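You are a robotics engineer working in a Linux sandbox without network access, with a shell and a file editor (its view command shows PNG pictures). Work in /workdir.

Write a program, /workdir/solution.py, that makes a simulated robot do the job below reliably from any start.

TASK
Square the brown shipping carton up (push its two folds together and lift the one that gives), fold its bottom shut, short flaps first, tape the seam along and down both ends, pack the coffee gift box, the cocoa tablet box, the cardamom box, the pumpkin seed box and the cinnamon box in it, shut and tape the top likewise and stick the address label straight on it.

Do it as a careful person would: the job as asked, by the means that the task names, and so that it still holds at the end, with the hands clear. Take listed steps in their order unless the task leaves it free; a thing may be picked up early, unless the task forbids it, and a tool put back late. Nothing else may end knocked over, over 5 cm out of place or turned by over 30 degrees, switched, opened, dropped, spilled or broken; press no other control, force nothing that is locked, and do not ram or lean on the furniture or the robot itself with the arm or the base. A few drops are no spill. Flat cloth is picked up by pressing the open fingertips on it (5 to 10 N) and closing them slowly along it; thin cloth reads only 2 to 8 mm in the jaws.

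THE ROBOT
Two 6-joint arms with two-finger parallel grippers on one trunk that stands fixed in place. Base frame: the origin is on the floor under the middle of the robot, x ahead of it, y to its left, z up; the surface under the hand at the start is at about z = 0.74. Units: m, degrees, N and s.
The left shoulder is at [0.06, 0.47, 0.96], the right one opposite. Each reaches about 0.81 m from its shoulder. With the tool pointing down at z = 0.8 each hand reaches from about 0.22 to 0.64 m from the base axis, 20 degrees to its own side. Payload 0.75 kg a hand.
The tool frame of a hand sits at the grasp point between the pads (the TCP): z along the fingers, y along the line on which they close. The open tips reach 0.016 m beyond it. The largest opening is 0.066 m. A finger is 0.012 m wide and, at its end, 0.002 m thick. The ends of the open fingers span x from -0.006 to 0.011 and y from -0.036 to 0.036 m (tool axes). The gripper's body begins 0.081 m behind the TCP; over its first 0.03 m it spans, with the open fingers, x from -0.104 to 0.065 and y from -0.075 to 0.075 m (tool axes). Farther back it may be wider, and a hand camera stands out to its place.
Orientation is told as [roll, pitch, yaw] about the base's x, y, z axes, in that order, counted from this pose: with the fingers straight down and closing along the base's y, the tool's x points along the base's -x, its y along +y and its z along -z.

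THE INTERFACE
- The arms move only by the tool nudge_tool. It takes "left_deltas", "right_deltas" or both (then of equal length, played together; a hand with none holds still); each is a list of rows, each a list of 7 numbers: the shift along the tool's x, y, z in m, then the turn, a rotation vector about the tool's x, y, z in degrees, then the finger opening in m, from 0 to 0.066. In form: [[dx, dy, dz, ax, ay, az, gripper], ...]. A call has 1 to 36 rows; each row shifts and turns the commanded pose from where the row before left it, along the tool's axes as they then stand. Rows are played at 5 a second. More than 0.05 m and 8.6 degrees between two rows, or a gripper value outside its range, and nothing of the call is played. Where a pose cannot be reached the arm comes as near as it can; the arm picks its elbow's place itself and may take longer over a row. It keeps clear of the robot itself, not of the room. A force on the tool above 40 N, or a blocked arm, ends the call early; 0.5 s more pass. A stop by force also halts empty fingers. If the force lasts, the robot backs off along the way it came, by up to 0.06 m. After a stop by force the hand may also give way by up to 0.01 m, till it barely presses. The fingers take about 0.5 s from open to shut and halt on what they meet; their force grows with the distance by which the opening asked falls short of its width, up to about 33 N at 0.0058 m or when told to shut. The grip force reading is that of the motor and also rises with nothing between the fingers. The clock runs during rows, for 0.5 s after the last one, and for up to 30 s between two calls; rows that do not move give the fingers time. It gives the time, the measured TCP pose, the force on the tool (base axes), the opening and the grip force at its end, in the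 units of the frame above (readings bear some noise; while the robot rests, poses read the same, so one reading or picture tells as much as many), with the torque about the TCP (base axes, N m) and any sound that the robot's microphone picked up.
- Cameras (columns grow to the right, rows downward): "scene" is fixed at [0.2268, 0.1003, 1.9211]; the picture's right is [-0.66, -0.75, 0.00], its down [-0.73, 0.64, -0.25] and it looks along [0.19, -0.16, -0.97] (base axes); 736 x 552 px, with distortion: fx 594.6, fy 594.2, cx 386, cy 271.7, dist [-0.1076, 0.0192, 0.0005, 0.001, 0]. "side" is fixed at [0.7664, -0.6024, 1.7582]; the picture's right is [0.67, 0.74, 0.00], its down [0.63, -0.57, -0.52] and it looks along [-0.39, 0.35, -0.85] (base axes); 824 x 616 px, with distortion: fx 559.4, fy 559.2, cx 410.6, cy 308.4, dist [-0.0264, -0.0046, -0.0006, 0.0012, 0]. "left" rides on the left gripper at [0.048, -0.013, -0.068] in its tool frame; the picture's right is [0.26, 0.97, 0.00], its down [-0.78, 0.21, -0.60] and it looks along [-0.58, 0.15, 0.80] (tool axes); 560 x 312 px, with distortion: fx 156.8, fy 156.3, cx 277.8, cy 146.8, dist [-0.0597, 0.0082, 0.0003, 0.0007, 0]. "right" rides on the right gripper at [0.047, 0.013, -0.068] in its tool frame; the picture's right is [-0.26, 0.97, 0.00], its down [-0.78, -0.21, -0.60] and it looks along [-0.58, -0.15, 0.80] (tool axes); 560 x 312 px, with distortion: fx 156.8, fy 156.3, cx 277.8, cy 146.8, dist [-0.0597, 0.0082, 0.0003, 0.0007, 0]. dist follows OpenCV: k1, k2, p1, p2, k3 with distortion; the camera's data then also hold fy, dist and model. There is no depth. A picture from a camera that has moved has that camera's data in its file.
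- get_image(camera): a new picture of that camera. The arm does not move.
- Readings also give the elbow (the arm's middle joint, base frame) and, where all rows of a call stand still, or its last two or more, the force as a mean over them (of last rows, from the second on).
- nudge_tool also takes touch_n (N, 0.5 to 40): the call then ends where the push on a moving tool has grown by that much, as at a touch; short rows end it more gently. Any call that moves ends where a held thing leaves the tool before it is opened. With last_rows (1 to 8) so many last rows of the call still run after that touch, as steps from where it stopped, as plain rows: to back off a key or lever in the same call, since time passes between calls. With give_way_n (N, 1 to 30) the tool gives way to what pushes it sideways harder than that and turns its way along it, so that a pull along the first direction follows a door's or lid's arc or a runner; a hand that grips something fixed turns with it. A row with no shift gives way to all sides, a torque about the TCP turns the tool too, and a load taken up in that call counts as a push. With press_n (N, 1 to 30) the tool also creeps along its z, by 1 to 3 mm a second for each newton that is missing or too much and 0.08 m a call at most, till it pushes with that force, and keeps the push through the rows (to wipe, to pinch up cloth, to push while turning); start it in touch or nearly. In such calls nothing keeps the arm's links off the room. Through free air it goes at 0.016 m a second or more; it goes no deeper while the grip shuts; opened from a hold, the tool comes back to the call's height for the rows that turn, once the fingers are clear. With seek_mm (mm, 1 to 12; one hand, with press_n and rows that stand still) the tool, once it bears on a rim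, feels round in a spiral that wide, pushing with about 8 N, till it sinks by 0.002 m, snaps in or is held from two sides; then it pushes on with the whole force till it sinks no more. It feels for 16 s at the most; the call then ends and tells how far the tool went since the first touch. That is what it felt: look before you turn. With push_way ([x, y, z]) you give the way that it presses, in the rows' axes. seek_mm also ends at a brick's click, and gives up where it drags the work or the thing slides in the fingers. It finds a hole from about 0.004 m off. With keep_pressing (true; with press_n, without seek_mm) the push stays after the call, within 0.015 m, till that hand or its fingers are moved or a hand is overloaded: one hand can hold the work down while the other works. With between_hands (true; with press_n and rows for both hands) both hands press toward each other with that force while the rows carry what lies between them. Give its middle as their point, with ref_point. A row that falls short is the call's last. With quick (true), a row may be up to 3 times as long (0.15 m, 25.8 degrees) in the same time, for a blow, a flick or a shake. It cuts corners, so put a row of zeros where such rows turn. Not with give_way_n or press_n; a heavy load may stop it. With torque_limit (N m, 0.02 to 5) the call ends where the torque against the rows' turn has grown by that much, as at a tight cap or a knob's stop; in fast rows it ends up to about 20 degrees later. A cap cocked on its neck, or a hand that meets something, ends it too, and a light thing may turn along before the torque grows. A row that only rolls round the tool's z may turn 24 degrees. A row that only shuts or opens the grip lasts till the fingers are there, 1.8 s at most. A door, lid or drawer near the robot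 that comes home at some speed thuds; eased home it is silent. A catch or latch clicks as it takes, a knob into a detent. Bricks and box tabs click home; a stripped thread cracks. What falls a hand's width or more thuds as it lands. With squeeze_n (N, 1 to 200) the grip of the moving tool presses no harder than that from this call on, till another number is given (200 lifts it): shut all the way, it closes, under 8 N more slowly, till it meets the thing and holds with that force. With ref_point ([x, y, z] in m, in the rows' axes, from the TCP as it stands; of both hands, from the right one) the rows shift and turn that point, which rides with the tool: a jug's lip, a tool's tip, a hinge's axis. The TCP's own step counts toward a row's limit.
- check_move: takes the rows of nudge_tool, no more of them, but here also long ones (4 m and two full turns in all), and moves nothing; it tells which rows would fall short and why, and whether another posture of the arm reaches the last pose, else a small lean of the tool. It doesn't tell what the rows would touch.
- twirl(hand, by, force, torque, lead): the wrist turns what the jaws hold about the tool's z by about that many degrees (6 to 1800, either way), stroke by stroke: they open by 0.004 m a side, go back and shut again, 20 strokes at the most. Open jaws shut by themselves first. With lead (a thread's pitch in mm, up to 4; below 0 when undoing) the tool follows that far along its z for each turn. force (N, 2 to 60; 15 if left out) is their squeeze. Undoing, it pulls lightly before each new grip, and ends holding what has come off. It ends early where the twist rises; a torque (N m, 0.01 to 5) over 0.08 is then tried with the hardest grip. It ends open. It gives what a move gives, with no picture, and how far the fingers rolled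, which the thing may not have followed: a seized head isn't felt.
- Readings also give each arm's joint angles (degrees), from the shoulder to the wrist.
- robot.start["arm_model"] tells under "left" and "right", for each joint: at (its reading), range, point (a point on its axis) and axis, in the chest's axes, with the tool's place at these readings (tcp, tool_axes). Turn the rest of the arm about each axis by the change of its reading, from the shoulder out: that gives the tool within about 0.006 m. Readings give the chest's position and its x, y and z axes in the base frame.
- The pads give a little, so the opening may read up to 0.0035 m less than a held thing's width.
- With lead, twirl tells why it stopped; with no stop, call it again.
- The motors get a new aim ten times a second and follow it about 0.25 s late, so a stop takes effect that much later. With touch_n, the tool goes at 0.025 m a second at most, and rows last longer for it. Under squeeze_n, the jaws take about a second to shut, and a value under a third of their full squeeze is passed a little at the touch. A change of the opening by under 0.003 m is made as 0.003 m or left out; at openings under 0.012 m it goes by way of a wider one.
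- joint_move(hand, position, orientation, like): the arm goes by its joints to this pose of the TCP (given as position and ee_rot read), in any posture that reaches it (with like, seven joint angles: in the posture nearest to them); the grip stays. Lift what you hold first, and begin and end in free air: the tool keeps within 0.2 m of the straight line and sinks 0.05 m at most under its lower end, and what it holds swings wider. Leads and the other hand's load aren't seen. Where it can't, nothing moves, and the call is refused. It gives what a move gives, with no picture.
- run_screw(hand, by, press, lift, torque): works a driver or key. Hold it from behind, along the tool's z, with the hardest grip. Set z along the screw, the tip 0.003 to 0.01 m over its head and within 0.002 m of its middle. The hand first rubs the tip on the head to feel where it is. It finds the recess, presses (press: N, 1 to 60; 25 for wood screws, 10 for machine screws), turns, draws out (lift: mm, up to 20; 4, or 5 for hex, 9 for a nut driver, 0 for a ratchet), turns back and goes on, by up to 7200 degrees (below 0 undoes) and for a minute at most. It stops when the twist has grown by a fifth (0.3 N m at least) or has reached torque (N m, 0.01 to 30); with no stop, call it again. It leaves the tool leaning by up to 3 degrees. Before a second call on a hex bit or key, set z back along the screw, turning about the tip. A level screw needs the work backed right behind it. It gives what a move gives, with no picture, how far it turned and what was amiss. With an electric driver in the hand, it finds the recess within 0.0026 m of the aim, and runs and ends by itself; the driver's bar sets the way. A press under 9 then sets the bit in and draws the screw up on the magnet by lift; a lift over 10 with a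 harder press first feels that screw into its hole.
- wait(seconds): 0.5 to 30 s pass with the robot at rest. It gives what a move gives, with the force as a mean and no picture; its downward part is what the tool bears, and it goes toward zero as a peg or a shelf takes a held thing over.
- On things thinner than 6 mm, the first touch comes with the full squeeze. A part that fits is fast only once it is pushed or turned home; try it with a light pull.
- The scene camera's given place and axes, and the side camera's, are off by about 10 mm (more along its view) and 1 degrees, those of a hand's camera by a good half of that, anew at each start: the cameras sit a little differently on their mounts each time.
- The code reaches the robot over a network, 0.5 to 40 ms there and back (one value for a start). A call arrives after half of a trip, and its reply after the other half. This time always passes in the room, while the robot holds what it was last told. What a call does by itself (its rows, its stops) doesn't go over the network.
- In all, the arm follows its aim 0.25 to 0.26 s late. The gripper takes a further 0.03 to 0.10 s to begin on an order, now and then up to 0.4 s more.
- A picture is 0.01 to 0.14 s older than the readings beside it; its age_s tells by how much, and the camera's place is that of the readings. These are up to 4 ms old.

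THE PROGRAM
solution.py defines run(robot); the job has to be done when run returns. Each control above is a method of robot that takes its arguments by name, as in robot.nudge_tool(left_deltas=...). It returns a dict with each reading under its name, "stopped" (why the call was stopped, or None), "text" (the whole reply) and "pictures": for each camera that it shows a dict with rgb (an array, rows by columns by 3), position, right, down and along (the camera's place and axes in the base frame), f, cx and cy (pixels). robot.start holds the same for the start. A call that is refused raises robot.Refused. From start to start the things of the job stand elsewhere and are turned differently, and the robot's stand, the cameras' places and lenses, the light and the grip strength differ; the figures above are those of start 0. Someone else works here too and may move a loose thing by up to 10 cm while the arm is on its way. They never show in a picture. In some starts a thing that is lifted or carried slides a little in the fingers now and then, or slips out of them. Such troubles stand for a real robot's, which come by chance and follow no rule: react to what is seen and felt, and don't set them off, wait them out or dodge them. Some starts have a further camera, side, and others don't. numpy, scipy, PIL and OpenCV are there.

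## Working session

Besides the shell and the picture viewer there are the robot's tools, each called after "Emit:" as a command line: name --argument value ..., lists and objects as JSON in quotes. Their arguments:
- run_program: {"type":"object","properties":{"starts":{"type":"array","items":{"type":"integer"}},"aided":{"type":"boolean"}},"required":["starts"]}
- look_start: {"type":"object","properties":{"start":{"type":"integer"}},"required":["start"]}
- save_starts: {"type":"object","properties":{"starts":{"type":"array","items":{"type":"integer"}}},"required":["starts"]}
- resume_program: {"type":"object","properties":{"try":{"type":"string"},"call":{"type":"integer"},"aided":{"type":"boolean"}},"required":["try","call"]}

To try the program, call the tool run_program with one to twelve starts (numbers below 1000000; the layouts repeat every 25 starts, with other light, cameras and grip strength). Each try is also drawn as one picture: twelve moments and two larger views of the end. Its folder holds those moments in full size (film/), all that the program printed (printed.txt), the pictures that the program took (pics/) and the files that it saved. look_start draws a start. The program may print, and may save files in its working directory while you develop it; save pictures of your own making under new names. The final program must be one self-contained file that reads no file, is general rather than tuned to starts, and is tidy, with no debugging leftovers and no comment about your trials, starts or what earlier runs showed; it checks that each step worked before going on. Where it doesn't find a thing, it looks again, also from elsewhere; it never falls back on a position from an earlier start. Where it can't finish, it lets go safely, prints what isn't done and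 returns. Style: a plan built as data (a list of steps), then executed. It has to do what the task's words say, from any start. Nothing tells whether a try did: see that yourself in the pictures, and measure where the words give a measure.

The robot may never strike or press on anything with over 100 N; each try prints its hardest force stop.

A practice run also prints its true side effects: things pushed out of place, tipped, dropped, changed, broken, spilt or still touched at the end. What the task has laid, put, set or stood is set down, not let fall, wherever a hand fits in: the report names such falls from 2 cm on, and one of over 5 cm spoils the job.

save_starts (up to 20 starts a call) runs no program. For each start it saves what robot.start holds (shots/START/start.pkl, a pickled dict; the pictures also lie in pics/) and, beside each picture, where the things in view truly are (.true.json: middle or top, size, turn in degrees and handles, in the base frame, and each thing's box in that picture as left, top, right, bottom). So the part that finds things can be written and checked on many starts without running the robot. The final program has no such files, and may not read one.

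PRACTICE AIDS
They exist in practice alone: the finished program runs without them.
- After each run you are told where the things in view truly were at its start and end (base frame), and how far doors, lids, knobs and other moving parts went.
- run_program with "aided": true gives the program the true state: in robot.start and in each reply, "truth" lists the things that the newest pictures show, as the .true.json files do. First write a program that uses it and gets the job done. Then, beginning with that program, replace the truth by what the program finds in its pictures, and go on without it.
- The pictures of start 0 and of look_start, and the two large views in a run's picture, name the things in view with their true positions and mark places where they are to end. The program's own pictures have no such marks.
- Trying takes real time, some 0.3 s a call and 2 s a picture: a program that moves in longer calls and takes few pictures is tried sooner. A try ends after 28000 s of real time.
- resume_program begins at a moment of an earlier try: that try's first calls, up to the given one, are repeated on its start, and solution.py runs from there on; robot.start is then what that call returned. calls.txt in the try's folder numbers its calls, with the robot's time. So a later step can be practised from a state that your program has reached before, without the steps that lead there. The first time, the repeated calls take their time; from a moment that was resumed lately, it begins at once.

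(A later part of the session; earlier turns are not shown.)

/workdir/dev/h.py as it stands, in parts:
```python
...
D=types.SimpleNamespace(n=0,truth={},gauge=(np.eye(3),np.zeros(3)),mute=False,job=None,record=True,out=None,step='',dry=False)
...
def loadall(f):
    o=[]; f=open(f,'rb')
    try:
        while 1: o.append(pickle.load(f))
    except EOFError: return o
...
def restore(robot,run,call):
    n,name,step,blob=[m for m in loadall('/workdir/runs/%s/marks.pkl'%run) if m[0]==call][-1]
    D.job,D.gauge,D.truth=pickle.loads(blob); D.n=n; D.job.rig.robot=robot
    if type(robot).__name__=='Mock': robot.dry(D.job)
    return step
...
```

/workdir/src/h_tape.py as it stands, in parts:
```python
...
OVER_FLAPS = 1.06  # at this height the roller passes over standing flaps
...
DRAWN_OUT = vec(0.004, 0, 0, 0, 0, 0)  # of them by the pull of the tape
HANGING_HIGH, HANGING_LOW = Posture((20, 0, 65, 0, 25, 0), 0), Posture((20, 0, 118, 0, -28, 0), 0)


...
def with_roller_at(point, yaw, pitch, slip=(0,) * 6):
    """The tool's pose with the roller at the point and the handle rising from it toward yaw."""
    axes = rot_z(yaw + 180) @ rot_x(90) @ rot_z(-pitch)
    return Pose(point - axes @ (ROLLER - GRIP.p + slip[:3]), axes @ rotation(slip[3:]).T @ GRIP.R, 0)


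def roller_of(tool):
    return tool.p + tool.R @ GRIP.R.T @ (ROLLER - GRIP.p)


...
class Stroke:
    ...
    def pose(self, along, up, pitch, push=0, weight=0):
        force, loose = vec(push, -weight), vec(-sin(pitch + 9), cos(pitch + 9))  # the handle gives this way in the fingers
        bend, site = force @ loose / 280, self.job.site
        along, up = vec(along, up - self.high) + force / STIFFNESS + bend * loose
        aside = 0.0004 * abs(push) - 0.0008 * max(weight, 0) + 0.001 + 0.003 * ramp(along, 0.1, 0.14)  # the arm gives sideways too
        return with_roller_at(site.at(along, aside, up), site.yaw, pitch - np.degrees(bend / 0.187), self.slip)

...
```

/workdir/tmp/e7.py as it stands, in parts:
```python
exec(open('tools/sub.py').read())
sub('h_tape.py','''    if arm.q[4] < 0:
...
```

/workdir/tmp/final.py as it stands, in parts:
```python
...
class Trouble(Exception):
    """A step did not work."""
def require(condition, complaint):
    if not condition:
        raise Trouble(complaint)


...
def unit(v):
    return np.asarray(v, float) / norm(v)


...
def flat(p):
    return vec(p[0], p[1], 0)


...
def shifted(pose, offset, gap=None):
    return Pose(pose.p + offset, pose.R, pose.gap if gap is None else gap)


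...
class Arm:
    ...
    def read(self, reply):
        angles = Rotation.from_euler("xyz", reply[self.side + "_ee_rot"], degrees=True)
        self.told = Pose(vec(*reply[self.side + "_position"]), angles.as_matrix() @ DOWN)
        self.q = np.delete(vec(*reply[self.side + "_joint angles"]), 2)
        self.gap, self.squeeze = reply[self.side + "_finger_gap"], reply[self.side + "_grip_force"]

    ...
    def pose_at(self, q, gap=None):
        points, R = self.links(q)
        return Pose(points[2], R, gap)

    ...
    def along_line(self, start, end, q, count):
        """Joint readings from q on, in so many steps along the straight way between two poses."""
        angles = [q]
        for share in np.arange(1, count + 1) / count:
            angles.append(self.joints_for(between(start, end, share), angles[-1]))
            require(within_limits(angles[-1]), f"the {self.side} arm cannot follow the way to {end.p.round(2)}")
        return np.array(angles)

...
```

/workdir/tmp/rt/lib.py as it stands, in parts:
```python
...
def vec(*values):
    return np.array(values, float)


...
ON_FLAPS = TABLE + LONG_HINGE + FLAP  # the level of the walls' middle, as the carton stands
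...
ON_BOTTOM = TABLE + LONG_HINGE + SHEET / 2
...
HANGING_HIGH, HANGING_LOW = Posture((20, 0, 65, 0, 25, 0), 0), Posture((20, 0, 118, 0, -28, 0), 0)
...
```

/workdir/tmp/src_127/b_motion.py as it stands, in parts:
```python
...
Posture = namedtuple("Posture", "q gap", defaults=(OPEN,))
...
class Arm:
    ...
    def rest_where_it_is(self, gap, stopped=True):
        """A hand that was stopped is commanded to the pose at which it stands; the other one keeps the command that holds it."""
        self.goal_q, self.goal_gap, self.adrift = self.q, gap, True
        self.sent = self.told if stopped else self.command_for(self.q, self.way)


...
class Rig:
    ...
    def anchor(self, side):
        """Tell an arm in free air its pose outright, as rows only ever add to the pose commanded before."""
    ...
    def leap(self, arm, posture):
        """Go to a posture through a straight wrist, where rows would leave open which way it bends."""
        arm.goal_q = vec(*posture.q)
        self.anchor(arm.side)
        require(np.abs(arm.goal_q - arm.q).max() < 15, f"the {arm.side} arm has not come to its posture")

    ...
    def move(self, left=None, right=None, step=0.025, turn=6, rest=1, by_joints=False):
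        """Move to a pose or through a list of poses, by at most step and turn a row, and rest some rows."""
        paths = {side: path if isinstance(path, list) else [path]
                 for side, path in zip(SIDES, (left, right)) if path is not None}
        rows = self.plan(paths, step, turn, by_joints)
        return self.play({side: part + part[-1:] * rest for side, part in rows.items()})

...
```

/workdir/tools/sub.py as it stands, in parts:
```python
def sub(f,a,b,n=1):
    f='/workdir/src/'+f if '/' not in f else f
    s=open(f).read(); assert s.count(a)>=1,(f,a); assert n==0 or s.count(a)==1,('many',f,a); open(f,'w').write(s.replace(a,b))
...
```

```bash
cd /workdir && cat runs/131_start4022/log.txt && cat runs/131_start4022/calls.txt | tail -20 && cat src/b_motion.py
```

```text
MARK 478 tape_near_end
 479 want [145  60] 30 true [151  -8  56] al 33 ax [1 1] lag [-4 -1 -2] slid [-1  2] -0.4 fl 90 90 90 rips 1
TROUBLE 481 tape_near_end forced
at 481  th=92 c [421 -50 792] yaw=-18.3 tilt=0 roll=180 bb=90 rb=90 bt=90 ft=90 lt=90 rt=90 lag [ 2  3 -5] [ 4  0 -8]
PRINT Trouble: forced
MARK 481 let_go
SND 485 snap
REFUSED 487 joint_move it found no way there; nothing moved
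PRINT While letting go: the right arm has not come to its posture
done 0s 488  th=92 c [421 -50 793] yaw=-18.4 tilt=0 roll=180 rt=90 lag [1 4 2] [-372  307 -152]
MARK 488 review
TROUBLE 488 review a hand is not empty
at 488  th=92 c [421 -50 793] yaw=-18.4 tilt=0 roll=180 rt=90 lag [1 4 2] [-372  307 -152]
PRINT Trouble: a hand is not empty
MARK 488 let_go
REFUSED 491 joint_move it found no way there; nothing moved
PRINT While letting go: the right arm has not come to its posture
done 0s 492  th=92 c [421 -50 793] yaw=-18.4 tilt=0 roll=180 rt=90 lag [1 4 2] [-299  251 -115]
MARK 492 review
TROUBLE 492 review a hand is not empty
at 492  th=92 c [421 -50 793] yaw=-18.4 tilt=0 roll=180 rt=90 lag [1 4 2] [-299  251 -115]
PRINT Trouble: a hand is not empty
MARK 492 let_go
REFUSED 495 joint_move it found no way there; nothing moved
PRINT While letting go: the right arm has not come to its posture
done 0s 496 STALE th=92 c [421 -50 793] yaw=-18.4 tilt=0 roll=180 rt=90 lag [0 4 1] [-224  191  -92]
474 1166.5 s nudge_tool
475 1169.8 s nudge_tool
476 1173.0 s nudge_tool
477 1176.1 s nudge_tool
478 1176.2 s get_image
479 1180.4 s nudge_tool
480 1183.6 s nudge_tool
481 1185.3 s nudge_tool
482 1187.0 s nudge_tool
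483 1188.6 s nudge_tool
484 1190.9 s nudge_tool
485 1194.4 s nudge_tool
486 1198.6 s nudge_tool
487 1199.7 s nudge_tool
488 1200.8 s nudge_tool
489 1201.9 s nudge_tool
490 1203.0 s nudge_tool
491 1204.3 s nudge_tool
492 1205.4 s nudge_tool
493 1206.5 s nudge_tool


# --------------------------------------------------------------------------- arms

SIDES = ("left", "right")
JOINT_MIN = vec(-175, -104, 2, -175, -105, -175)
JOINT_MAX = vec(175, 70, 178, 175, 126, 175)
ELBOW = vec(0.06, 0, 0.3)  # from the shoulder, with the upper arm upright
FOREARM = 0.3
HAND = 0.1997  # from the wrist to the tool's centre point
REACH = 0.565  # the wrist is kept this near to the shoulder
FRICTION = vec(0.15, 0.8, 0.36, 0.12, 0.17, 0.2)  # how far each joint trails its command
SAG_WRIST = vec(0, 2.7, 0.8, 0, 0, 0)  # how far it sags for each metre of lever to the wrist
SAG_HAND = vec(0, 0.7, 1.0, 1.8, 1.5, 0)  # and from there to the fingers
GIVE = vec(0.32, 0.32, 0.17, 0.72, 0.3, 3)  # how far it gives for each newton metre
ROWS_PER_CALL = 36
Posture = namedtuple("Posture", "q gap", defaults=(OPEN,))
PARKED = Posture((-30, -40, 120, 0, 90, 0))  # out of the scene camera's view of the table


def hand_blocks(gap):
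    """Fingers, then the body of a hand, in the tool's axes."""
    fingers = [span((-wide, way * gap / 2, start), (wide, way * (gap / 2 + thick), end)) for way in (1, -1)
               for wide, thick, start, end in ((0.011, 0.008, 0, TIP), (0.019, 0.018, -0.025, 0), (0.029, 0.028, -0.08, -0.025))]
    return np.array(fingers + [span((-0.025, -0.075, -0.107), (0.025, 0.075, -0.081)),
                               span((-0.113, -0.023, -0.145), (-0.04, 0.023, -0.098)),
                               span((0.03, -0.03, -0.1), (0.065, 0.03, -0.075)),
                               span((-0.045, -0.03, -0.235), (0.035, 0.03, -0.1))])


def hand_at(pose):
    return placed(hand_blocks(pose.gap), pose.p, pose.R)


def link_block(start, end, across, half):
    return block((start + end) / 2, aim(end - start, y=across), (half, half, norm(end - start) / 2 + half))


class Arm:
    """One arm: its kinematics, its readings and what it has been told."""

    def __init__(self, side):
        self.side = side
        self.sign = 1 if side == "right" else -1
        self.shoulder = vec(0.06, -0.47 * self.sign, 0.96)
        self.offsets = Guess([0] * 6, [1.5, 1, 1.5, 2.5, 2.5, 2.5])  # of the joints from their readings
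        self.seat = Guess([0] * 6, [0.007, 0.007, 0.004, 0.25, 0.25, 0.01])  # shift and tilt of the shoulder
        self.mount = Guess([0] * 6, [0.004, 0.004, 0.006, 0.6, 0.6, 0.6])  # shift and turn of the hand camera
        self.told = self.q = self.gap = self.squeeze = None  # as read
        self.goal_q = self.goal_gap = None  # where it is meant to be
        self.sent = None  # the commanded pose that brings it there
        self.way = np.zeros(6)  # in which sense each joint moved last
        self.trim = np.zeros(6)  # what a load adds to the joints' sag
        self.adrift = False  # whether the robot's command may differ from the one sent

    def read(self, reply):
        angles = Rotation.from_euler("xyz", reply[self.side + "_ee_rot"], degrees=True)
        self.told = Pose(vec(*reply[self.side + "_position"]), angles.as_matrix() @ DOWN)
        self.q = np.delete(vec(*reply[self.side + "_joint angles"]), 2)
        self.gap, self.squeeze = reply[self.side + "_finger_gap"], reply[self.side + "_grip_force"]

    @property
    def pose(self):
        return self.corrected(self.told, self.q)

    @property
    def goal(self):
        return self.pose_at(self.goal_q, self.goal_gap)

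    @property
    def tips(self):
        return self.pose.p + TIP * self.pose.R[:, 2]

    @property
    def lag(self):
        """How far the tool stands off its goal, which is how hard it presses."""
        return self.pose.p - self.goal.p

    def ideal(self, q):
        """Elbow, wrist and tool points from the shoulder, the tool's axes and the joints' axes of a faultless arm."""
        s = self.sign
        turret = rot_z(s * q[0])
        forearm = turret @ rot_y(q[1] + q[2])
        twisted = forearm @ rot_z(s * q[3])
        R = twisted @ rot_y(q[4]) @ rot_z(s * q[5])
        elbow = turret @ rot_y(q[1]) @ ELBOW
        wrist = elbow + FOREARM * forearm[:, 2]
        axes = np.array([s * Z, turret[:, 1], turret[:, 1], s * forearm[:, 2], twisted[:, 1], s * R[:, 2]])
        return np.array([elbow, wrist, wrist + HAND * R[:, 2]]), R, axes

    def links(self, q):
        """Elbow, wrist and tool points and the tool's axes when the joints read q."""
        points, R, _ = self.ideal(q + self.offsets.value)
        tilt = rotation(self.seat.value[3:])
        return points @ tilt.T + self.shoulder + self.seat.value[:3], tilt @ R

    def pose_at(self, q, gap=None):
        points, R = self.links(q)
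        return Pose(points[2], R, gap)

    def corrected(self, told, q):
        (points, R, _), real = self.ideal(q), self.pose_at(q)
        return Pose(real.p + told.p - self.shoulder - points[2], real.R @ R.T @ told.R)

    def blocks(self, q, gap):
        """The hand's blocks, then forearm and upper arm."""
        (elbow, wrist, tool), R = self.links(q)
        across = heading(self.sign * q[0] + 90)
        return np.vstack([hand_at(Pose(tool, R, gap)),
                          [link_block(elbow, wrist, across, 0.033), link_block(self.shoulder, elbow, across, 0.04)]])

    def reach(self, pose):
        return norm(pose.p - HAND * pose.R[:, 2] - self.shoulder - self.seat.value[:3])

    def strain(self, pose):
        return max(self.reach(pose) - REACH, 0)

    def eased(self, pose):
        """The pose, leaned about its fingertips as far toward the shoulder as it takes to reach it."""
        if self.reach(pose) <= REACH:
            return pose
        fingers, length = pose.R[:, 2], HAND + TIP
        tips = pose.p + TIP * fingers
        ray = tips - self.shoulder - self.seat.value[:3]
        most = np.arccos(min((ray @ ray + length ** 2 - REACH ** 2) / (2 * norm(ray) * length), 1))
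        lean = np.degrees(np.arccos(fingers @ unit(ray)) - most)
        return tips_at(tips, rotation(lean * unit(np.cross(fingers, ray))) @ pose.R, pose.gap)

    def joints_for(self, pose, near=None):
        """Joint readings for the pose, with the wrist nearest to near or least twisted; None if it is too far away."""
        s, tilt = self.sign, rotation(self.seat.value[3:])
        w = (pose.p - HAND * pose.R[:, 2] - self.shoulder - self.seat.value[:3]) @ tilt
        upper, slant = norm(ELBOW), np.degrees(np.arctan2(ELBOW[0], ELBOW[2]))
        c = (w @ w - upper ** 2 - FOREARM ** 2) / (2 * upper * FOREARM)
        if abs(c) > 1:
            return None
        bend = np.degrees(np.arccos(c))
        lean = np.degrees(np.arctan2(np.hypot(w[0], w[1]), w[2])
                          - np.arctan2(FOREARM * sin(bend), upper + FOREARM * c))
        M = (tilt @ rot_z(yaw_of(w)) @ rot_y(lean + bend)).T @ pose.R
        twist, roll = yaw_of(M[:, 2]), yaw_of((-M[2, 0], M[2, 1]))
        pitch = np.degrees(np.arccos(np.clip(M[2, 2], -1, 1)))
        arm = (s * yaw_of(w), lean - slant, bend + slant)
        both = (vec(*arm, s * twist, pitch, s * roll), vec(*arm, s * twist + 180, -pitch, s * roll + 180))
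        return min((wrap(q - self.offsets.value) for q in both),
                   key=lambda q: abs(q[3]) + 10 * max(-35 - q[4], 0) if near is None else np.abs(wrap(q - near))[3:].sum())

    def along_line(self, start, end, q, count):
        """Joint readings from q on, in so many steps along the straight way between two poses."""
        angles = [q]
        for share in np.arange(1, count + 1) / count:
            angles.append(self.joints_for(between(start, end, share), angles[-1]))
            require(within_limits(angles[-1]), f"the {self.side} arm cannot follow the way to {end.p.round(2)}")
        return np.array(angles)

    def ways_along(self, path):
        """With the wrist bent either way: how far the joints keep off their limits along the poses, and the first posture."""
        path = [self.eased(pose) for pose in path]
        q = self.joints_for(path[0])
        for angles in ([q], [self.joints_for(path[0], wrap(q + (0, 0, 0, 180, -2 * q[4], 180)))]):
            for pose in path[1:]:
                angles.append(angles[-1] + wrap(self.joints_for(pose, angles[-1]) - angles[-1]))
            yield np.minimum(angles - JOINT_MIN, JOINT_MAX - angles)[:, 3:].min(), Posture(tuple(angles[0]), path[0].gap)

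    def start_of(self, path):
        return max(self.ways_along(path))[1]

    def pushing(self, pose, force):
        """The pose to aim at so that the fingertips push with that force when they are held in the pose."""
        q = self.joints_for(self.eased(pose), self.goal_q)
        (elbow, wrist, tool), R, axes = self.ideal(q)
        levers = tool + TIP * R[:, 2] - np.array([0 * Z, 0 * Z, elbow, wrist, wrist, wrist])
        return self.pose_at(q + GIVE * (np.cross(axes, levers) @ force), pose.gap)

    def command_for(self, q, way):
        """The pose to command so that the soft joints come to rest at q."""
        (elbow, wrist, tool), _, axes = self.ideal(q)
        hubs = np.array([0 * Z, 0 * Z, elbow, wrist, wrist, wrist])
        lift = SAG_WRIST * np.cross(axes, wrist - hubs)[:, 2] + SAG_HAND * np.cross(axes, tool - wrist)[:, 2]
        points, R, _ = self.ideal(np.clip(q + lift + FRICTION * way + self.trim, JOINT_MIN + 0.5, JOINT_MAX - 0.5))
        return Pose(self.shoulder + points[2], R)

    def row_to(self, q, gap):
        """The next row of a nudge, which takes the arm on to the joint angles q."""
        self.way = np.clip(self.way + (q - self.goal_q) / 0.15, -1, 1)
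        self.goal_q, self.goal_gap = q, gap
        new, old = self.command_for(q, self.way), self.sent
        shift, turn = old.R.T @ (new.p - old.p), rotvec(old.R.T @ new.R)
        shift *= min(1, 0.049 / max(norm(shift), 1e-9))
        turn *= min(1, 8.5 / max(norm(turn), 1e-9))
        self.sent = Pose(old.p + old.R @ shift, old.R @ rotation(turn))
        return [*map(float, shift), *map(float, turn), float(np.clip(gap, 0, OPEN))]

    def rest_where_it_is(self, gap, stopped=True):
        """A hand that was stopped is commanded to the pose at which it stands; the other one keeps the command that holds it."""
        self.goal_q, self.goal_gap, self.adrift = self.q, gap, True
        self.sent = self.told if stopped else self.command_for(self.q, self.way)


def within_limits(q):
    return q is not None and bool((q > JOINT_MIN).all() and (q < JOINT_MAX).all())


class Rig:
    """Moves both arms along paths of poses."""

    def __init__(self, robot):
        self.robot = robot
        self.arms = {side: Arm(side) for side in SIDES}
        self.left, self.right = self.arms.values()
        self.sounds = []
        for arm in self.arms.values():
            arm.read(robot.start)
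            arm.rest_where_it_is(OPEN)

    def call(self, name, **arguments):
        reply = getattr(self.robot, name)(**arguments)
        if "left_position" in reply:
            for arm in self.arms.values():
                arm.read(reply)
        for heard in re.findall(r"heard: (.*)", reply["text"]):
            self.sounds += re.findall(r"\w+", heard)
        for side in re.findall(r"(left|right) hand out of reach", reply["text"]):
            self.arms[side].adrift = True
        return reply

    def anchor(self, side):
        """Tell an arm in free air its pose outright, as rows only ever add to the pose commanded before."""
        arm = self.arms[side]
        if arm.adrift or np.abs(arm.goal_q - arm.q).max() > 8:
            pose = arm.command_for(arm.goal_q, arm.way)
            angles = Rotation.from_matrix(pose.R @ DOWN).as_euler("xyz", degrees=True)
            try:
                self.call("joint_move", hand=side, position=pose.p.tolist(), orientation=angles.tolist(),
                          like=np.insert(arm.goal_q, 2, 0).tolist())
                arm.sent, arm.adrift = pose, False
            except self.robot.Refused:
                pass

    def leap(self, arm, posture):
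        """Go to a posture through a straight wrist, where rows would leave open which way it bends."""
        arm.goal_q = vec(*posture.q)
        self.anchor(arm.side)
        require(np.abs(arm.goal_q - arm.q).max() < 15, f"the {arm.side} arm has not come to its posture")

    def plan(self, paths, step, turn, by_joints):
        """Joint angles and finger openings, row by row, for paths that both arms follow together."""
        rows = {side: [] for side in paths}
        here = {side: (self.arms[side].goal, self.arms[side].goal_q) for side in paths}
        for index in range(max(map(len, paths.values()))):
            legs, count = {}, 1
            for side, path in paths.items():
                arm, (start, q0) = self.arms[side], here[side]
                end = path[min(index, len(path) - 1)]
                if isinstance(end, Posture):
                    end, q1 = arm.pose_at(vec(*end.q), end.gap), vec(*end.q)
                else:
                    end = arm.eased(Pose(*(old if new is None else new for old, new in zip(start, end))))
                    q1 = arm.joints_for(end)
                require(not by_joints or within_limits(q1), f"the {side} arm cannot reach {end.p.round(2)}")
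                samples = [arm.pose_at(q) for q in np.linspace(q0, q1, 13)] if by_joints else [start, end]
                pace = max(max(norm(b.p - a.p) / step, norm(rotvec(a.R.T @ b.R)) / turn)
                           for a, b in zip(samples, samples[1:]))
                count = max(count, int(np.ceil(max(pace * (len(samples) - 1), by_joints and np.abs(q1 - q0).max() / 12))))
                legs[side] = start, end, q0, q1
            for count in (count, 2 * count, 3 * count):
                parts = {side: np.linspace(q0, q1, count + 1) if by_joints else self.arms[side].along_line(start, end, q0, count)
                         for side, (start, end, q0, q1) in legs.items()}
                fastest = max(np.abs(np.diff(part, axis=0)).max() for part in parts.values())
                if fastest < 16:
                    break
            require(fastest < 60, "a wrist cannot follow its way")
            for side, (_, end, _, _) in legs.items():
                rows[side] += [(q, end.gap) for q in parts[side][1:]]
                here[side] = end, parts[side][-1]
        return rows

    def play(self, rows):
        """Play planned rows; returns why the robot stopped, or None."""
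        while len(next(iter(rows.values()))):
            deltas = {side + "_deltas": [self.arms[side].row_to(*row) for row in part[:ROWS_PER_CALL]]
                      for side, part in rows.items()}
            stopped, done = self.call("nudge_tool", **deltas)["stopped"], ROWS_PER_CALL
            if stopped:
                at = re.search(r"row (\d+)", stopped)
                done = min(int(at.group(1)) if at else done, len(next(iter(deltas.values()))))
                for side, part in rows.items():
                    self.arms[side].rest_where_it_is(part[max(done - 1, 0)][1], f"({side} hand)" in stopped or len(rows) == 1)
                if "left the tool" not in stopped:
                    return stopped
                rows = {side: part[:done] + part[max(done - 1, 0):] for side, part in rows.items()}
            rows = {side: part[done:] for side, part in rows.items()}
        return None

    def move(self, left=None, right=None, step=0.025, turn=6, rest=1, by_joints=False):
        """Move to a pose or through a list of poses, by at most step and turn a row, and rest some rows."""
        paths = {side: path if isinstance(path, list) else [path]
                 for side, path in zip(SIDES, (left, right)) if path is not None}
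        rows = self.plan(paths, step, turn, by_joints)
        return self.play({side: part + part[-1:] * rest for side, part in rows.items()})

    def swing(self, left=None, right=None):
        """Move through free air by the joints."""
        stopped = self.move(left, right, step=0.04, turn=8, rest=2, by_joints=True)
        require(not stopped, f"an arm was stopped on its way: {stopped}")
        for side, path in zip(SIDES, (left, right)):
            if path is not None:
                self.anchor(side)

    def move_one(self, arm, path, **pace):
        return self.move(**{arm.side: path}, **pace)

    def swing_one(self, arm, path):
        self.swing(**{arm.side: path})

    def follow(self, pairs, **pace):
        """Move both hands through a list of pairs of poses."""
        return self.move(*map(list, zip(*pairs)), **pace)

    def back_off(self, distance, gap=None):
        self.move(*(backed(arm.goal, distance, gap) for arm in self.arms.values()))

    def grip(self, rest=4, **gaps):
        self.move(**{side: Pose(None, None, gap) for side, gap in gaps.items()}, rest=rest)

    def settle(self, *sides, tries=2):
        """In free air, take out what the arms stand off their goals."""
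        for side in sides or SIDES:
            self.anchor(side)
        for _ in range(tries):
            rows = {}
            for side in sides or SIDES:
                arm = self.arms[side]
                error = arm.goal_q - arm.q
                if norm(arm.lag) > 0.0015 or np.abs(error[3:]).max() > 0.7:
                    arm.trim = np.clip(arm.trim + error, -4, 4)
                    arm.way = np.where(np.abs(error) > 0.12, np.sign(error), arm.way)
                    rows[side] = [(arm.goal_q, arm.goal_gap)] * 2
            if rows:
                self.play(rows)
```

```bash
cd /workdir && cat > tmp/pb.py <<'EOF'
exec(open('/workdir/dev/h.py').read())
import sys
for run,lo,hi in (('131_start4022',479,497),('130_start4022',490,514),('130_start4023',0,0)):
    print(run)
    for n,k,r in loadall('/workdir/runs/%s/replies.pkl'%run):
        if lo<=n<=hi:
            print(n,k,r and r.get('right_joint angles'),r and r.get('right_position'))
EOF
python tmp/pb.py; grep -n "MARK.*put_gun_back" runs/130_start4023/log.txt; git -C /workdir log --oneline 2>/dev/null | head -3; diff tmp/src_127/h_tape.py src/h_tape.py
```

```text
131_start4022
479 nudge_tool [86.7, 17.0, 0.0, 128.1, 28.1, -54.1, -71.6] [0.165, 0.0253, 0.969]
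480 nudge_tool [77.9, 0.7, 0.0, 124.2, 22.0, -30.9, -44.4] [0.2037, 0.0153, 1.0674]
481 nudge_tool [77.9, 0.7, 0.0, 124.1, 22.0, -30.9, -44.4] [0.2034, 0.0153, 1.0688]
482 nudge_tool [77.9, 0.6, 0.0, 124.0, 22.0, -30.9, -44.4] [0.2036, 0.0154, 1.0698]
483 nudge_tool [77.9, 0.6, 0.0, 123.9, 22.0, -30.9, -44.4] [0.2034, 0.0157, 1.0706]
484 nudge_tool [77.9, 0.5, 0.0, 123.8, 22.1, -30.8, -44.5] [0.2036, 0.0156, 1.0716]
485 nudge_tool [78.2, -8.6, 0.0, 102.1, 101.4, -8.9, -126.0] [0.194, 0.023, 1.2291]
486 nudge_tool [78.2, -8.8, 0.0, 101.9, 101.6, -8.8, -126.1] [0.1936, 0.0227, 1.2323]
487 joint_move None None
488 nudge_tool [78.2, -8.8, 0.0, 101.9, 101.6, -8.8, -126.1] [0.1933, 0.0224, 1.2328]
489 nudge_tool [71.7, -13.6, 0.0, 102.5, 98.2, -16.6, -116.8] [0.2639, -0.0333, 1.267]
490 nudge_tool [71.6, -13.7, 0.0, 102.6, 96.3, -16.8, -114.8] [0.2653, -0.0343, 1.2687]
491 joint_move None None
492 nudge_tool [71.6, -13.7, 0.0, 102.6, 96.3, -16.9, -114.8] [0.2653, -0.0345, 1.2686]
493 nudge_tool [63.1, -15.1, 0.0, 100.2, 102.3, -24.0, -114.5] [0.3393, -0.0938, 1.289]
494 nudge_tool [63.1, -15.1, 0.0, 100.1, 102.3, -24.0, -114.5] [0.3395, -0.0943, 1.2902]
495 joint_move None None
496 nudge_tool [63.1, -15.1, 0.0, 100.0, 102.3, -24.0, -114.5] [0.3391, -0.0945, 1.2911]
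130_start4022
490 nudge_tool [72.6, 13.1, 0.0, 129.3, 6.5, -52.7, -40.1] [0.2295, 0.0091, 1.0017]
491 nudge_tool [75.4, 14.3, 0.0, 129.3, 10.1, -53.3, -42.4] [0.2152, 0.0141, 0.9921]
492 nudge_tool [78.1, 0.6, 0.0, 124.6, 21.9, -31.5, -51.7] [0.2016, 0.0141, 1.0668]
493 nudge_tool [78.1, 0.6, 0.0, 124.5, 21.9, -31.5, -51.7] [0.2018, 0.0145, 1.068]
494 nudge_tool [78.1, 0.5, 0.0, 124.4, 21.9, -31.4, -51.7] [0.2018, 0.0143, 1.0692]
495 nudge_tool [78.1, 0.5, 0.0, 124.4, 21.9, -31.4, -51.7] [0.2018, 0.0146, 1.0701]
496 nudge_tool [78.1, 0.4, 0.0, 124.3, 21.9, -31.4, -51.7] [0.2017, 0.0146, 1.071]
497 nudge_tool [78.3, -8.7, 0.0, 103.8, 92.0, -8.9, -124.0] [0.1935, 0.0221, 1.2204]
498 nudge_tool [78.2, -8.8, 0.0, 103.5, 92.5, -8.8, -124.5] [0.1938, 0.0216, 1.2236]
499 nudge_tool [78.2, -8.8, 0.0, 103.4, 92.5, -8.8, -124.5] [0.1938, 0.0215, 1.2246]
500 nudge_tool [78.2, -8.9, 0.0, 103.3, 96.0, -8.8, -128.0] [0.1936, 0.0214, 1.2246]
501 nudge_tool [78.2, -8.9, 0.0, 103.2, 96.1, -8.8, -128.0] [0.1939, 0.0213, 1.2253]
502 nudge_tool [78.2, -8.9, 0.0, 103.1, 96.1, -8.8, -128.0] [0.194, 0.021, 1.2264]
503 nudge_tool [78.2, -9.0, 0.0, 103.1, 96.1, -8.8, -128.0] [0.1939, 0.021, 1.227]
504 nudge_tool [78.2, -9.0, 0.0, 103.0, 96.1, -8.8, -128.0] [0.1938, 0.021, 1.2279]
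505 nudge_tool [29.0, -15.5, 0.0, 108.7, 95.1, 41.5, -109.7] [0.369, -0.1478, 1.2517]
506 nudge_tool [18.2, -11.5, 0.0, 104.7, 95.8, 52.5, -105.2] [0.4099, -0.1886, 1.2581]
507 nudge_tool [19.8, 0.0, 0.0, 118.2, -0.1, -28.3, 0.1] [0.5524, -0.2922, 1.1187]
508 joint_move [20.0, 0.6, 0.0, 65.6, 1.3, 24.9, -1.0] [0.5639, -0.2846, 1.3765]
509 nudge_tool [-7.2, 12.4, 0.0, 123.0, 96.6, 87.2, -154.7] [0.4381, -0.3177, 1.0357]
510 nudge_tool [-5.3, 14.6, 0.0, 124.4, 98.2, 86.6, -158.4] [0.4359, -0.3069, 1.0185]
511 nudge_tool [-5.3, 14.7, 0.0, 124.7, 97.5, 86.8, -158.1] [0.4326, -0.3061, 1.0159]
512 nudge_tool [-5.3, 14.7, 0.0, 124.1, 97.6, 87.5, -158.0] [0.4335, -0.3059, 1.0198]
513 nudge_tool [19.7, 49.5, 0.0, 56.3, 15.9, 89.5, -152.7] [0.5165, -0.2482, 0.8422]
514 nudge_tool [24.4, 45.4, 0.0, 75.4, 3.9, 60.3, -146.7] [0.5188, -0.2489, 0.7751]
130_start4023
0 start [51.6, 15.2, 0.0, 80.4, 0.0, 85.1, 51.4] [0.3289, -0.1316, 1.0043]
103:MARK 170 put_gun_back
178:MARK 258 put_gun_back
353:MARK 502 put_gun_back
202c202
<     if arm.q[4] < 0:
---
>     if arm.q[4] < 0 and roller_of(arm.pose)[2] < OVER_FLAPS - 0.03:
204a205
>     if arm.q[4] < 45:
222,224c223,225
< def taped(view, site, middles):
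<     """Whether the seam's line differs in colour from the card beside it at all those points, as tape does even where it shines."""
<     lanes = np.array(middles)[:, None] + np.outer((-0.016, -0.005, 0.005, 0.016, -0.055, 0.055), site.across)
---
> def taped(view, site, places):
>     """Whether the seam's line differs in colour from the card beside it, at each of those places (along, up)."""
>     lanes = np.array([[site.at(along, across, up) for across in (-0.016, -0.005, 0.005, 0.016, -0.055, 0.055)] for along, up in places])
229,235c230
<     return contrast.min() > 0.045
< 
< 
< def end_taped(view, site, way):
<     carton = Carton(site, SHUT, 0, 0)
<     fit([(view, carton)], [carton], (6, 3))
<     return taped(view, carton.site, [carton.site.at(way * (LENGTH + SHEET) / 2, 0, up) for up in (0.038, 0.028, 0.017, 0.004)])
---
>     return contrast > 0.065
239,242c234,236
<     """Look at the seam from above, and at either end of it from a hand."""
<     view, site = job.glance(), job.site
<     require(view and taped(view, site, [site.at(along, 0, LONG_HINGE) for along in np.linspace(-0.11, 0.11, 12)]),
<             "the seam is not taped all along")
---
>     """Look at either half of the tape from a hand, and at the seam from above too, since tape may shine."""
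>     above, site = job.glance(), job.site
>     require(above, "the carton is not where it was")
244c238
<     tails = [end_taped(job.eyes.look(side), site, way) for side, way in zip(SIDES, (1, -1))]
---
>     views = [job.eyes.look(side) for side in SIDES]
246c240,246
<     require(all(tails), "the tape does not run down both ends")
---
>     for view, way in zip(views, (1, -1)):
>         carton = Carton(site, SHUT, 0, 0)
>         fit([(view, carton)], [carton], (6, 3))
>         seam = [(way * along, LONG_HINGE) for along in np.arange(0.01, 0.12, 0.02)]
>         tail = [(way * (LENGTH + SHEET) / 2, up) for up in (0.038, 0.028, 0.017, 0.004)]
>         require(all(taped(above, site, seam) | taped(view, carton.site, seam)), "the seam is not taped all along")
>         require(all(taped(view, carton.site, tail)), "the tape does not run down both ends")
```

```bash
cd /workdir && cat > tmp/pb2.py <<'EOF'
exec(open('/workdir/dev/h.py').read())
D.record=False
restore(None,'130_start4022',478); job=D.job; arm=job.rig.right; site=job.site; st=job.stroke
print(site, 'low roller',roller_of(arm.pose_at(vec(*HANGING_LOW.q))),'high',roller_of(arm.pose_at(vec(*HANGING_HIGH.q))))
stages=[(-0.18,0.1,85),(-END,0.03,84),(-0.116,TOP,80),(-0.06,TOP,69),(0,TOP,55),(0.095,TOP,34),(END+0.045,0.11,60)]
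for lvl in (ON_BOTTOM,ON_FLAPS):
  job.site=site._replace(level=lvl); q=vec(*HANGING_LOW.q); here=arm.pose_at(q)
  for s in stages:
    P=st.pose(*s); q=arm.along_line(here,P,q,40)[-1]; here=P
    up=shifted(P,(1.06-roller_of(P)[2])*Z); qq=arm.along_line(P,up,q,60); qu=qq[-1]
    out=[]
    for via in (None,(20,-15,108,0,-28,0),(20,-12,112,0,-20,0)):
        pts=[qu]+([vec(*via)] if via else [])+[vec(*HANGING_LOW.q)]
        Q=np.vstack([np.linspace(a,b,30) for a,b in zip(pts,pts[1:])])
        R=np.array([roller_of(arm.pose_at(x)) for x in Q]); loc=(R-site.centre)@np.array([site.along,site.across]).T
        over=(abs(loc[:,0])<.2)&(abs(loc[:,1])<.16)
        tilt=max(np.degrees(np.arccos(-unit(roller_of(arm.pose_at(x))-arm.pose_at(x).p)[2])) for x in Q)
        out.append('min z over %.3f tilt %.0f'%(R[over,2].min() if over.any() else 9,tilt))
    print(np.round(s,2),q.round(0),'->',qu.round(0),'fast %.0f'%np.abs(np.diff(qq,axis=0)).max(),*out,sep=' | ')
EOF
python tmp/pb2.py
```

```text
Site(centre=array([ 0.4197, -0.0511,  0.    ]), yaw=np.float64(162.08553883636225), level=0.7927500000000001, opening=np.float64(88.03482962838031)) low roller [ 0.5414 -0.2436  0.9338] high [ 0.5527 -0.2526  1.2018]Traceback (most recent call last):
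  File "/workdir/tmp/pb2.py", line 7, in <module>
    job.site=site._replace(level=lvl); q=vec(*HANGING_LOW.q); here=arm.pose_at(q)
    ^^^^^^^^
AttributeError: property 'site' of 'Job' object has no setter
```

```bash
cd /workdir && sed -i 's/for lvl in (ON_BOTTOM,ON_FLAPS):/for lvl in (ON_BOTTOM,ON_FLAPS):\n  st.job=types.SimpleNamespace(site=site._replace(level=lvl))/; s/  job.site=site._replace(level=lvl); /  /' tmp/pb2.py && python tmp/pb2.py
```

```text
Site(centre=array([ 0.4197, -0.0511,  0.    ]), yaw=np.float64(162.08553883636225), level=0.7927500000000001, opening=np.float64(88.03482962838031)) low roller [ 0.5414 -0.2436  0.9338] high [ 0.5527 -0.2526  1.2018]
[-0.18  0.1  85.  ] | [ 17.  35.  70. -80. -53.  71.] | -> | [  17.   37.   34. -104.  -57.  111.] | fast 1 | min z over 0.934 tilt 21 | min z over 0.934 tilt 33 | min z over 0.934 tilt 26
[-0.14  0.03 84.  ] | [ 20.  33.  87. -67. -54.  50.] | -> | [ 20.  25.  55. -99. -51. 101.] | fast 1 | min z over 0.934 tilt 17 | min z over 0.934 tilt 31 | min z over 0.934 tilt 22
[-0.12  0.07 80.  ] | [ 23.  25.  93. -67. -50.  48.] | -> | [ 24.  18.  65. -97. -47.  94.] | fast 1 | min z over 0.934 tilt 15 | min z over 0.934 tilt 29 | min z over 0.934 tilt 20
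[-0.06  0.07 69.  ] | [ 33.  15. 110. -52. -45.  23.] | -> | [ 33.   5.  85. -93. -36.  76.] | fast 1 | min z over 0.934 tilt 10 | min z over 0.934 tilt 27 | min z over 0.934 tilt 15
[ 0.    0.07 55.  ] | [ 48.   9. 123. -28. -42. -11.] | -> | [ 48.  -6. 100. -86. -20.  54.] | fast 2 | min z over 0.934 tilt 23 | min z over 0.934 tilt 27 | min z over 0.934 tilt 23
[ 0.1   0.07 34.  ] | [ 76.  12. 131.  14. -49. -62.] | -> | [ 76.  -9. 111.  43. -12. -94.] | fast 2 | min z over 0.934 tilt 44 | min z over 0.934 tilt 44 | min z over 0.934 tilt 44
[ 0.18  0.11 60.  ] | [ 78.  -0. 124.  21. -31. -44.] | -> | [  78.   -9.  103.   96.   -8. -122.] | fast 3 | min z over 0.934 tilt 18 | min z over 0.934 tilt 27 | min z over 0.934 tilt 18
[-0.18  0.1  85.  ] | [ 17.  32.  58. -91. -53.  89.] | -> | [  17.   37.   34. -104.  -57.  111.] | fast 1 | min z over 0.934 tilt 21 | min z over 0.934 tilt 33 | min z over 0.934 tilt 26
[-0.14  0.03 84.  ] | [ 20.  27.  81. -77. -50.  66.] | -> | [ 20.  25.  55. -99. -51. 101.] | fast 1 | min z over 0.934 tilt 17 | min z over 0.934 tilt 31 | min z over 0.934 tilt 22
[-0.12  0.07 80.  ] | [ 23.  19.  85. -78. -47.  65.] | -> | [ 24.  18.  65. -97. -47.  94.] | fast 1 | min z over 0.934 tilt 15 | min z over 0.934 tilt 29 | min z over 0.934 tilt 20
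[-0.06  0.07 69.  ] | [ 33.   8. 102. -67. -39.  42.] | -> | [ 33.   5.  85. -93. -36.  76.] | fast 1 | min z over 0.934 tilt 10 | min z over 0.934 tilt 27 | min z over 0.934 tilt 15
[ 0.    0.07 55.  ] | [ 48.  -0. 116. -42. -29.   6.] | -> | [ 48.  -6. 100. -86. -20.  54.] | fast 1 | min z over 0.934 tilt 23 | min z over 0.934 tilt 27 | min z over 0.934 tilt 23
[ 0.1   0.07 34.  ] | [ 76.  -0. 126.  18. -33. -67.] | -> | [ 76.  -9. 111.  43. -12. -94.] | fast 1 | min z over 0.934 tilt 44 | min z over 0.934 tilt 44 | min z over 0.934 tilt 44
[ 0.18  0.11 60.  ] | [ 78.  -7. 114.  37. -16. -62.] | -> | [  78.   -9.  103.   96.   -8. -122.] | fast 1 | min z over 0.934 tilt 18 | min z over 0.934 tilt 27 | min z over 0.934 tilt 18
```

```bash
cd /workdir && sed -i 's/<.2)&(abs(loc\[:,1\])<.16)/<.17)\&(abs(loc[:,1])<.115)/' tmp/pb2.py && python tmp/pb2.py | cut -d'|' -f1,6- | head -8; grep -n "^ON_\|^LONG_HINGE\|^WIDTH\|^LENGTH\|^WORK_SITE\|^FLAP" src/*.py
```

```text
Site(centre=array([ 0.4197, -0.0511,  0.    ]), yaw=np.float64(162.08553883636225), level=0.7927500000000001, opening=np.float64(88.03482962838031)) low roller [ 0.5414 -0.2436  0.9338] high [ 0.5527 -0.2526  1.2018]
[-0.18  0.1  85.  ] | min z over 9.000 tilt 21 | min z over 1.096 tilt 33 | min z over 9.000 tilt 26
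[-0.14  0.03 84.  ] | min z over 1.060 tilt 17 | min z over 1.060 tilt 31 | min z over 1.060 tilt 22
[-0.12  0.07 80.  ] | min z over 1.035 tilt 15 | min z over 1.060 tilt 29 | min z over 1.060 tilt 20
[-0.06  0.07 69.  ] | min z over 0.958 tilt 10 | min z over 1.060 tilt 27 | min z over 1.060 tilt 15
[ 0.    0.07 55.  ] | min z over 0.949 tilt 23 | min z over 1.060 tilt 27 | min z over 1.060 tilt 23
[ 0.1   0.07 34.  ] | min z over 0.946 tilt 44 | min z over 1.060 tilt 44 | min z over 1.046 tilt 44
[ 0.18  0.11 60.  ] | min z over 0.952 tilt 18 | min z over 1.062 tilt 27 | min z over 1.056 tilt 18
src/d_things.py:5:LENGTH, WIDTH, FLAP, SHEET = 0.24, 0.17, 0.085, 0.0035  # the carton
src/d_things.py:6:LONG_HINGE, SHORT_HINGE = 0.051, 0.047  # from the middle of its walls
src/d_things.py:8:ON_FLAPS = TABLE + LONG_HINGE + FLAP  # the level of the walls' middle, as the carton stands
src/d_things.py:9:ON_END = TABLE + (LENGTH + SHEET) / 2
src/d_things.py:10:ON_BOTTOM = TABLE + LONG_HINGE + SHEET / 2
src/g_fold.py:5:WORK_SITE = Site(vec(0.42, -0.03, 0), 157, ON_FLAPS)
```

```bash
cd /workdir && python - <<'EOF'
exec(open('tools/sub.py').read())
sub('h_tape.py','''    if arm.q[4] < 0 and roller_of(arm.pose)[2] < OVER_FLAPS - 0.03:
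        rig.move(right=with_roller_at(flat(site.at(-0.03, -0.12, 0)) + OVER_FLAPS * Z, site.yaw, 80), step=0.02, turn=5)
        rig.move(right=HANGING_LOW, step=0.02, turn=5, by_joints=True)
    if arm.q[4] < 45:
        rig.leap(arm, HANGING_HIGH)
''','''    if arm.q[4] < 45:
        if roller_of(arm.pose)[2] > OVER_FLAPS - 0.03:
            rig.move(right=HANGING_MIDWAY, step=0.02, turn=5, by_joints=True)
        else:
            rig.move(right=with_roller_at(flat(site.at(-0.03, -0.12, 0)) + OVER_FLAPS * Z, site.yaw, 80), step=0.02, turn=5)
        rig.move(right=HANGING_LOW, step=0.02, turn=5, by_joints=True)
        rig.leap(arm, HANGING_HIGH)
''')
sub('h_tape.py','''HANGING_HIGH, HANGING_LOW = Posture((20, 0, 65, 0, 25, 0), 0), Posture((20, 0, 118, 0, -28, 0), 0)
''','''HANGING_HIGH = Posture((20, 0, 65, 0, 25, 0), 0)  # the gun hangs beside the carton, with the wrist bent down
HANGING_MIDWAY = Posture((20, -12, 112, 0, -20, 0), 0)  # and bent up
HANGING_LOW = Posture((20, 0, 118, 0, -28, 0), 0)
''')
sub('b_motion.py','''        self.anchor(arm.side)
        require(np.abs(arm.goal_q - arm.q).max() < 15, f"the {arm.side} arm has not come to its posture")
''','''        self.anchor(arm.side)
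        if np.abs(arm.goal_q - arm.q).max() > 15:
            arm.rest_where_it_is(arm.goal_gap, stopped=False)
            raise Trouble(f"the {arm.side} arm has not come to its posture")
''')
EOF
cat src/k_fallen.py
```

```text
# --------------------------------------------------------------------------- things that have fallen

def find_fallen_gun(job, rests):
    """The gun in that one of the ways of coming to rest which shows best, from above and from the right hand."""
    arm, views, guns = job.rig.right, [job.eyes.look()], [on_table(fallen_gun, *rest) for rest in 2 * rests]
    inside = grid([1], *[(-0.7, 0, 0.7)] * 3)

    def merit(gun):
        share = search(views, gun, around(gun, 0.04, 0.005, 20, 4), 0.005)
        return share * np.prod([evidence(view, "red", inside @ gun.blocks[:1]) for view in views])

    for gun, yaw in zip(guns, np.repeat((0, 180), len(rests))):
        cores = inside @ gun.blocks - gun.centre
        signs = ("red", cores[0]), ("not table", np.vstack(cores)[::7]), ("table", np.vstack([cores[0] + 0.06 * Y, cores[0] - 0.06 * Y]))
        spots = spots_of(views[0], job.all_but("tape gun"), job.near_edge, "red", gun.blocks[0, 0, 2], 0.96)
        places = turned(spots[spots[:, 1] < 0.2], yaw + np.arange(-90, 90, 6))
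        if len(places):
            put(gun, places[np.argmax(sum(evidence(views[0], colour, laid(points, places)) for colour, points in signs))])
    reel = flat(max(guns, key=merit).blocks[-1, 0])
    job.rig.swing(right=Pose(reel - 0.08 * unit(reel - flat(arm.shoulder)) + Z, DOWN, OPEN))
    views.append(job.eyes.look("right"))
    merits = [*map(merit, guns)]
    gun = guns[np.argmax(merits)]
    gun.spread[3:] = 5, 4, 0.01  # it may be propped up on something
    fit([(view, gun) for view in views], [gun], (8, 4, 3))
    fallenlog(job, 'gun', views, guns, merits)
    require(max(merits) > 0.05, "the tape gun is not to be found")
    return gun


def shove(job, top, way):
    """Press on that point of a thing with the fingers shut, and draw them by the way; returns whether it was felt."""
    rig, pose = job.rig, tips_at(top - 0.02 * Z, DOWN, 0)
    rig.swing(right=[shifted(pose, 0.14 * Z), shifted(pose, 0.05 * Z)])
    rig.settle("right")
    rig.move(right=pose, step=0.008)
    gunlog('pressed')
    felt = rig.right.lag[2] > 0.006
    rig.move(right=[shifted(pose, way), shifted(pose, way + 0.12 * Z)], step=0.008)
    rig.swing(right=PARKED)
    return felt


def carry_gun_back(job, gun, end):
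    """Lift the gun by the end of its handle, so that it swings down between the fingers, and lay it down the right side up."""
    rig, arm, home = job.rig, job.rig.right, job.gun_place
    ahead, others = home.R[:, 0], np.vstack([job.all_but("tape gun"), gun.blocks[1:]])

    def path(spin):
        grasp = Pose(end, rot_z(gun.yaw + gun.prior[3] + spin) @ GRIP.R, 0)
        upright = Pose(vec(0.42, home.p[1], 1.09), rot_z(spin) @ home.R, 0)
        down = [Pose(home.p + (0.195 - 0.28 * cos(pitch)) * ahead + 0.28 * sin(pitch) * Z,
                     rotation(0.8 * pitch * np.cross(ahead, Z)) @ upright.R, 0) for pitch in range(70, -1, -10)]
        return ([grasp, shifted(grasp, 0.12 * Z), shifted(grasp, 0.32 * Z + 0.3 * flat(upright.p - end))],
                [upright, shifted(down[0], 0.06 * Z)], down)

    def merit(paths):
        twist = max(abs(arm.joints_for(arm.eased(pose))[5]) for pose in sum(paths, []))
        return min(170 - twist, 10) + 1000 * min(clearance(hand_at(arm.eased(paths[0][0])), others)[0], 0.01)

    up, across, down = max(map(path, (0, 180)), key=merit)
    grasp = arm.eased(up[0]._replace(gap=0.06))
    rig.swing(right=[shifted(grasp, 0.2 * Z), backed(grasp, 0.06)])
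    rig.settle("right")
    rig.move(right=grasp, step=0.008)
    rig.grip(right=0)
    gunlog('shut')
    if holds_gun(arm):
        rig.move(right=up[1:], step=0.012)
        gunlog('up')
    if holds_gun(arm):
        rig.move(right=across, step=0.015, by_joints=True)
        gunlog('across')
        rig.move(right=down, step=0.01)
        gunlog('down')
    rig.grip(right=0.055)
    rig.move(right=backed(arm.goal, 0.12), step=0.015)
    rig.swing(right=PARKED)


def retrieve_gun(job):
    """If the tape gun has slipped from the fingers, get it to lie in its place again."""
    arm, home, rests = job.rig.right, job.gun_place, GUN_RESTS
    if not home:
        return
    for _ in range(6):
        gun, rests = find_fallen_gun(job, rests), GUN_RESTS
        end, reel, roll = gun.blocks[0, 0] - 0.65 * gun.blocks[0, 1], gun.blocks[-1, 0], gun.prior[3]
        end[2] = max(end[2] + 0.005, TABLE + gun.prior[5])
        if roll % 180:
            way = heading(gun.yaw + roll)
            if not shove(job, reel + 0.055 * Z + 0.008 * way, 0.09 * way):
                rests = GUN_RESTS[:2]
        elif roll == 0 and norm(flat(gun.centre - home.p)) < 0.09 and heading(gun.yaw) @ home.R[:, 0] > cos(20):
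            put(job.loose["tape gun"], gun.value[:3])
            job.gun_place = None
            return job.rig.swing(right=PARKED)
        elif arm.strain(Pose(end, DOWN)) > (0.14 if roll else 0.08):  # upside down, it slides badly
            shove(job, reel + 0.028 * Z, flat(home.p + 0.06 * home.R[:, 0] - reel))
        else:
            carry_gun_back(job, gun, end)
    raise Trouble("the tape gun does not lie in its place")
```

Emit:
resume_program --try "130_start4022" --call 478 --aided true

```text
start 4022: the program ran to its end; ended at 1589 s after 134 calls; force stops 0; side effects: coffee gift box was let fall 2 cm into its place; picture: runs/132_start4022/film.png
truly, at the start (base frame, m): brown shipping carton middle [0.483, 0.14, 0.742], turned -93.0 degrees; coffee gift box middle [0.415, 0.305, 0.76], turned -90.0 degrees; brown shipping carton inside top [0.439, 0.142, 0.828], turned -93.0 degrees; cocoa tablet box middle [0.412, 0.396, 0.758], turned 133.0 degrees; cardamom box middle [0.419, 0.507, 0.755], turned -29.0 degrees; pumpkin seed box middle [0.523, -0.485, 0.756], turned -141.0 degrees; cinnamon box middle [0.602, -0.386, 0.754], turned -100.0 degrees; address label middle [0.568, 0.369, 0.815], turned -81.0 degrees; label feeder middle [0.594, 0.373, 0.777], turned -81.0 degrees; brown shipping carton left wall middle [0.485, 0.175, 0.749], turned to 2.0 degrees (shut 90.0, open 0.0); brown shipping carton left bottom flap middle [0.395, 0.179, 0.749], turned to 0.0 degrees (shut 90.0, open 0.0); brown shipping carton left top flap middle [0.575, 0.171, 0.749], turned to 0.0 degrees (shut 90.0, open 0.0); brown shipping carton front bottom flap middle [0.39, 0.145, 0.742], turned to 0.0 degrees (shut 90.0, open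 0.0); brown shipping carton front top flap middle [0.577, 0.136, 0.742], turned to 0.0 degrees (shut 90.0, open 0.0)
truly, at the end (base frame, m): brown shipping carton middle [0.388, -0.135, 0.792], turned 162.0 degrees; address label middle [0.568, 0.369, 0.815], turned -81.0 degrees
truly, parts that move: brown shipping carton left wall turns from 90 (shut) to 0 (open) degrees: 2 at the start, 2 to 92 on the way, 92 at the end; brown shipping carton left bottom flap turns from 90 (shut) to 0 (open) degrees: 0 at the start, 0 to 0 on the way, 0 at the end; brown shipping carton left top flap turns from 90 (shut) to 0 (open) degrees: 0 at the start, 0 to 90 on the way, 90 at the end; brown shipping carton front bottom flap turns from 90 (shut) to 0 (open) degrees: 0 at the start, 0 to 0 on the way, 0 at the end; brown shipping carton front top flap turns from 90 (shut) to 0 (open) degrees: 0 at the start, 0 to 90.3 on the way, 90.3 at the end; brown shipping carton back top flap turns from 90 (shut) to 0 (open) degrees: 90.3 at the start, 90.3 to 90.3 on the way, 90.3 at the end; brown shipping carton back wall turns from 90 (shut) to 0 (open) degrees: 88 at the start, 88 to 88 on the way, 88 at the end; brown shipping carton right top flap turns from 90 (shut) to 0 (open) degrees: 90 at the start, 90 to 90 on the way, 90 at the end
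Trouble: forced
Trouble: the tape gun does not lie in its place
Trouble: the tape gun does not lie in its place
```

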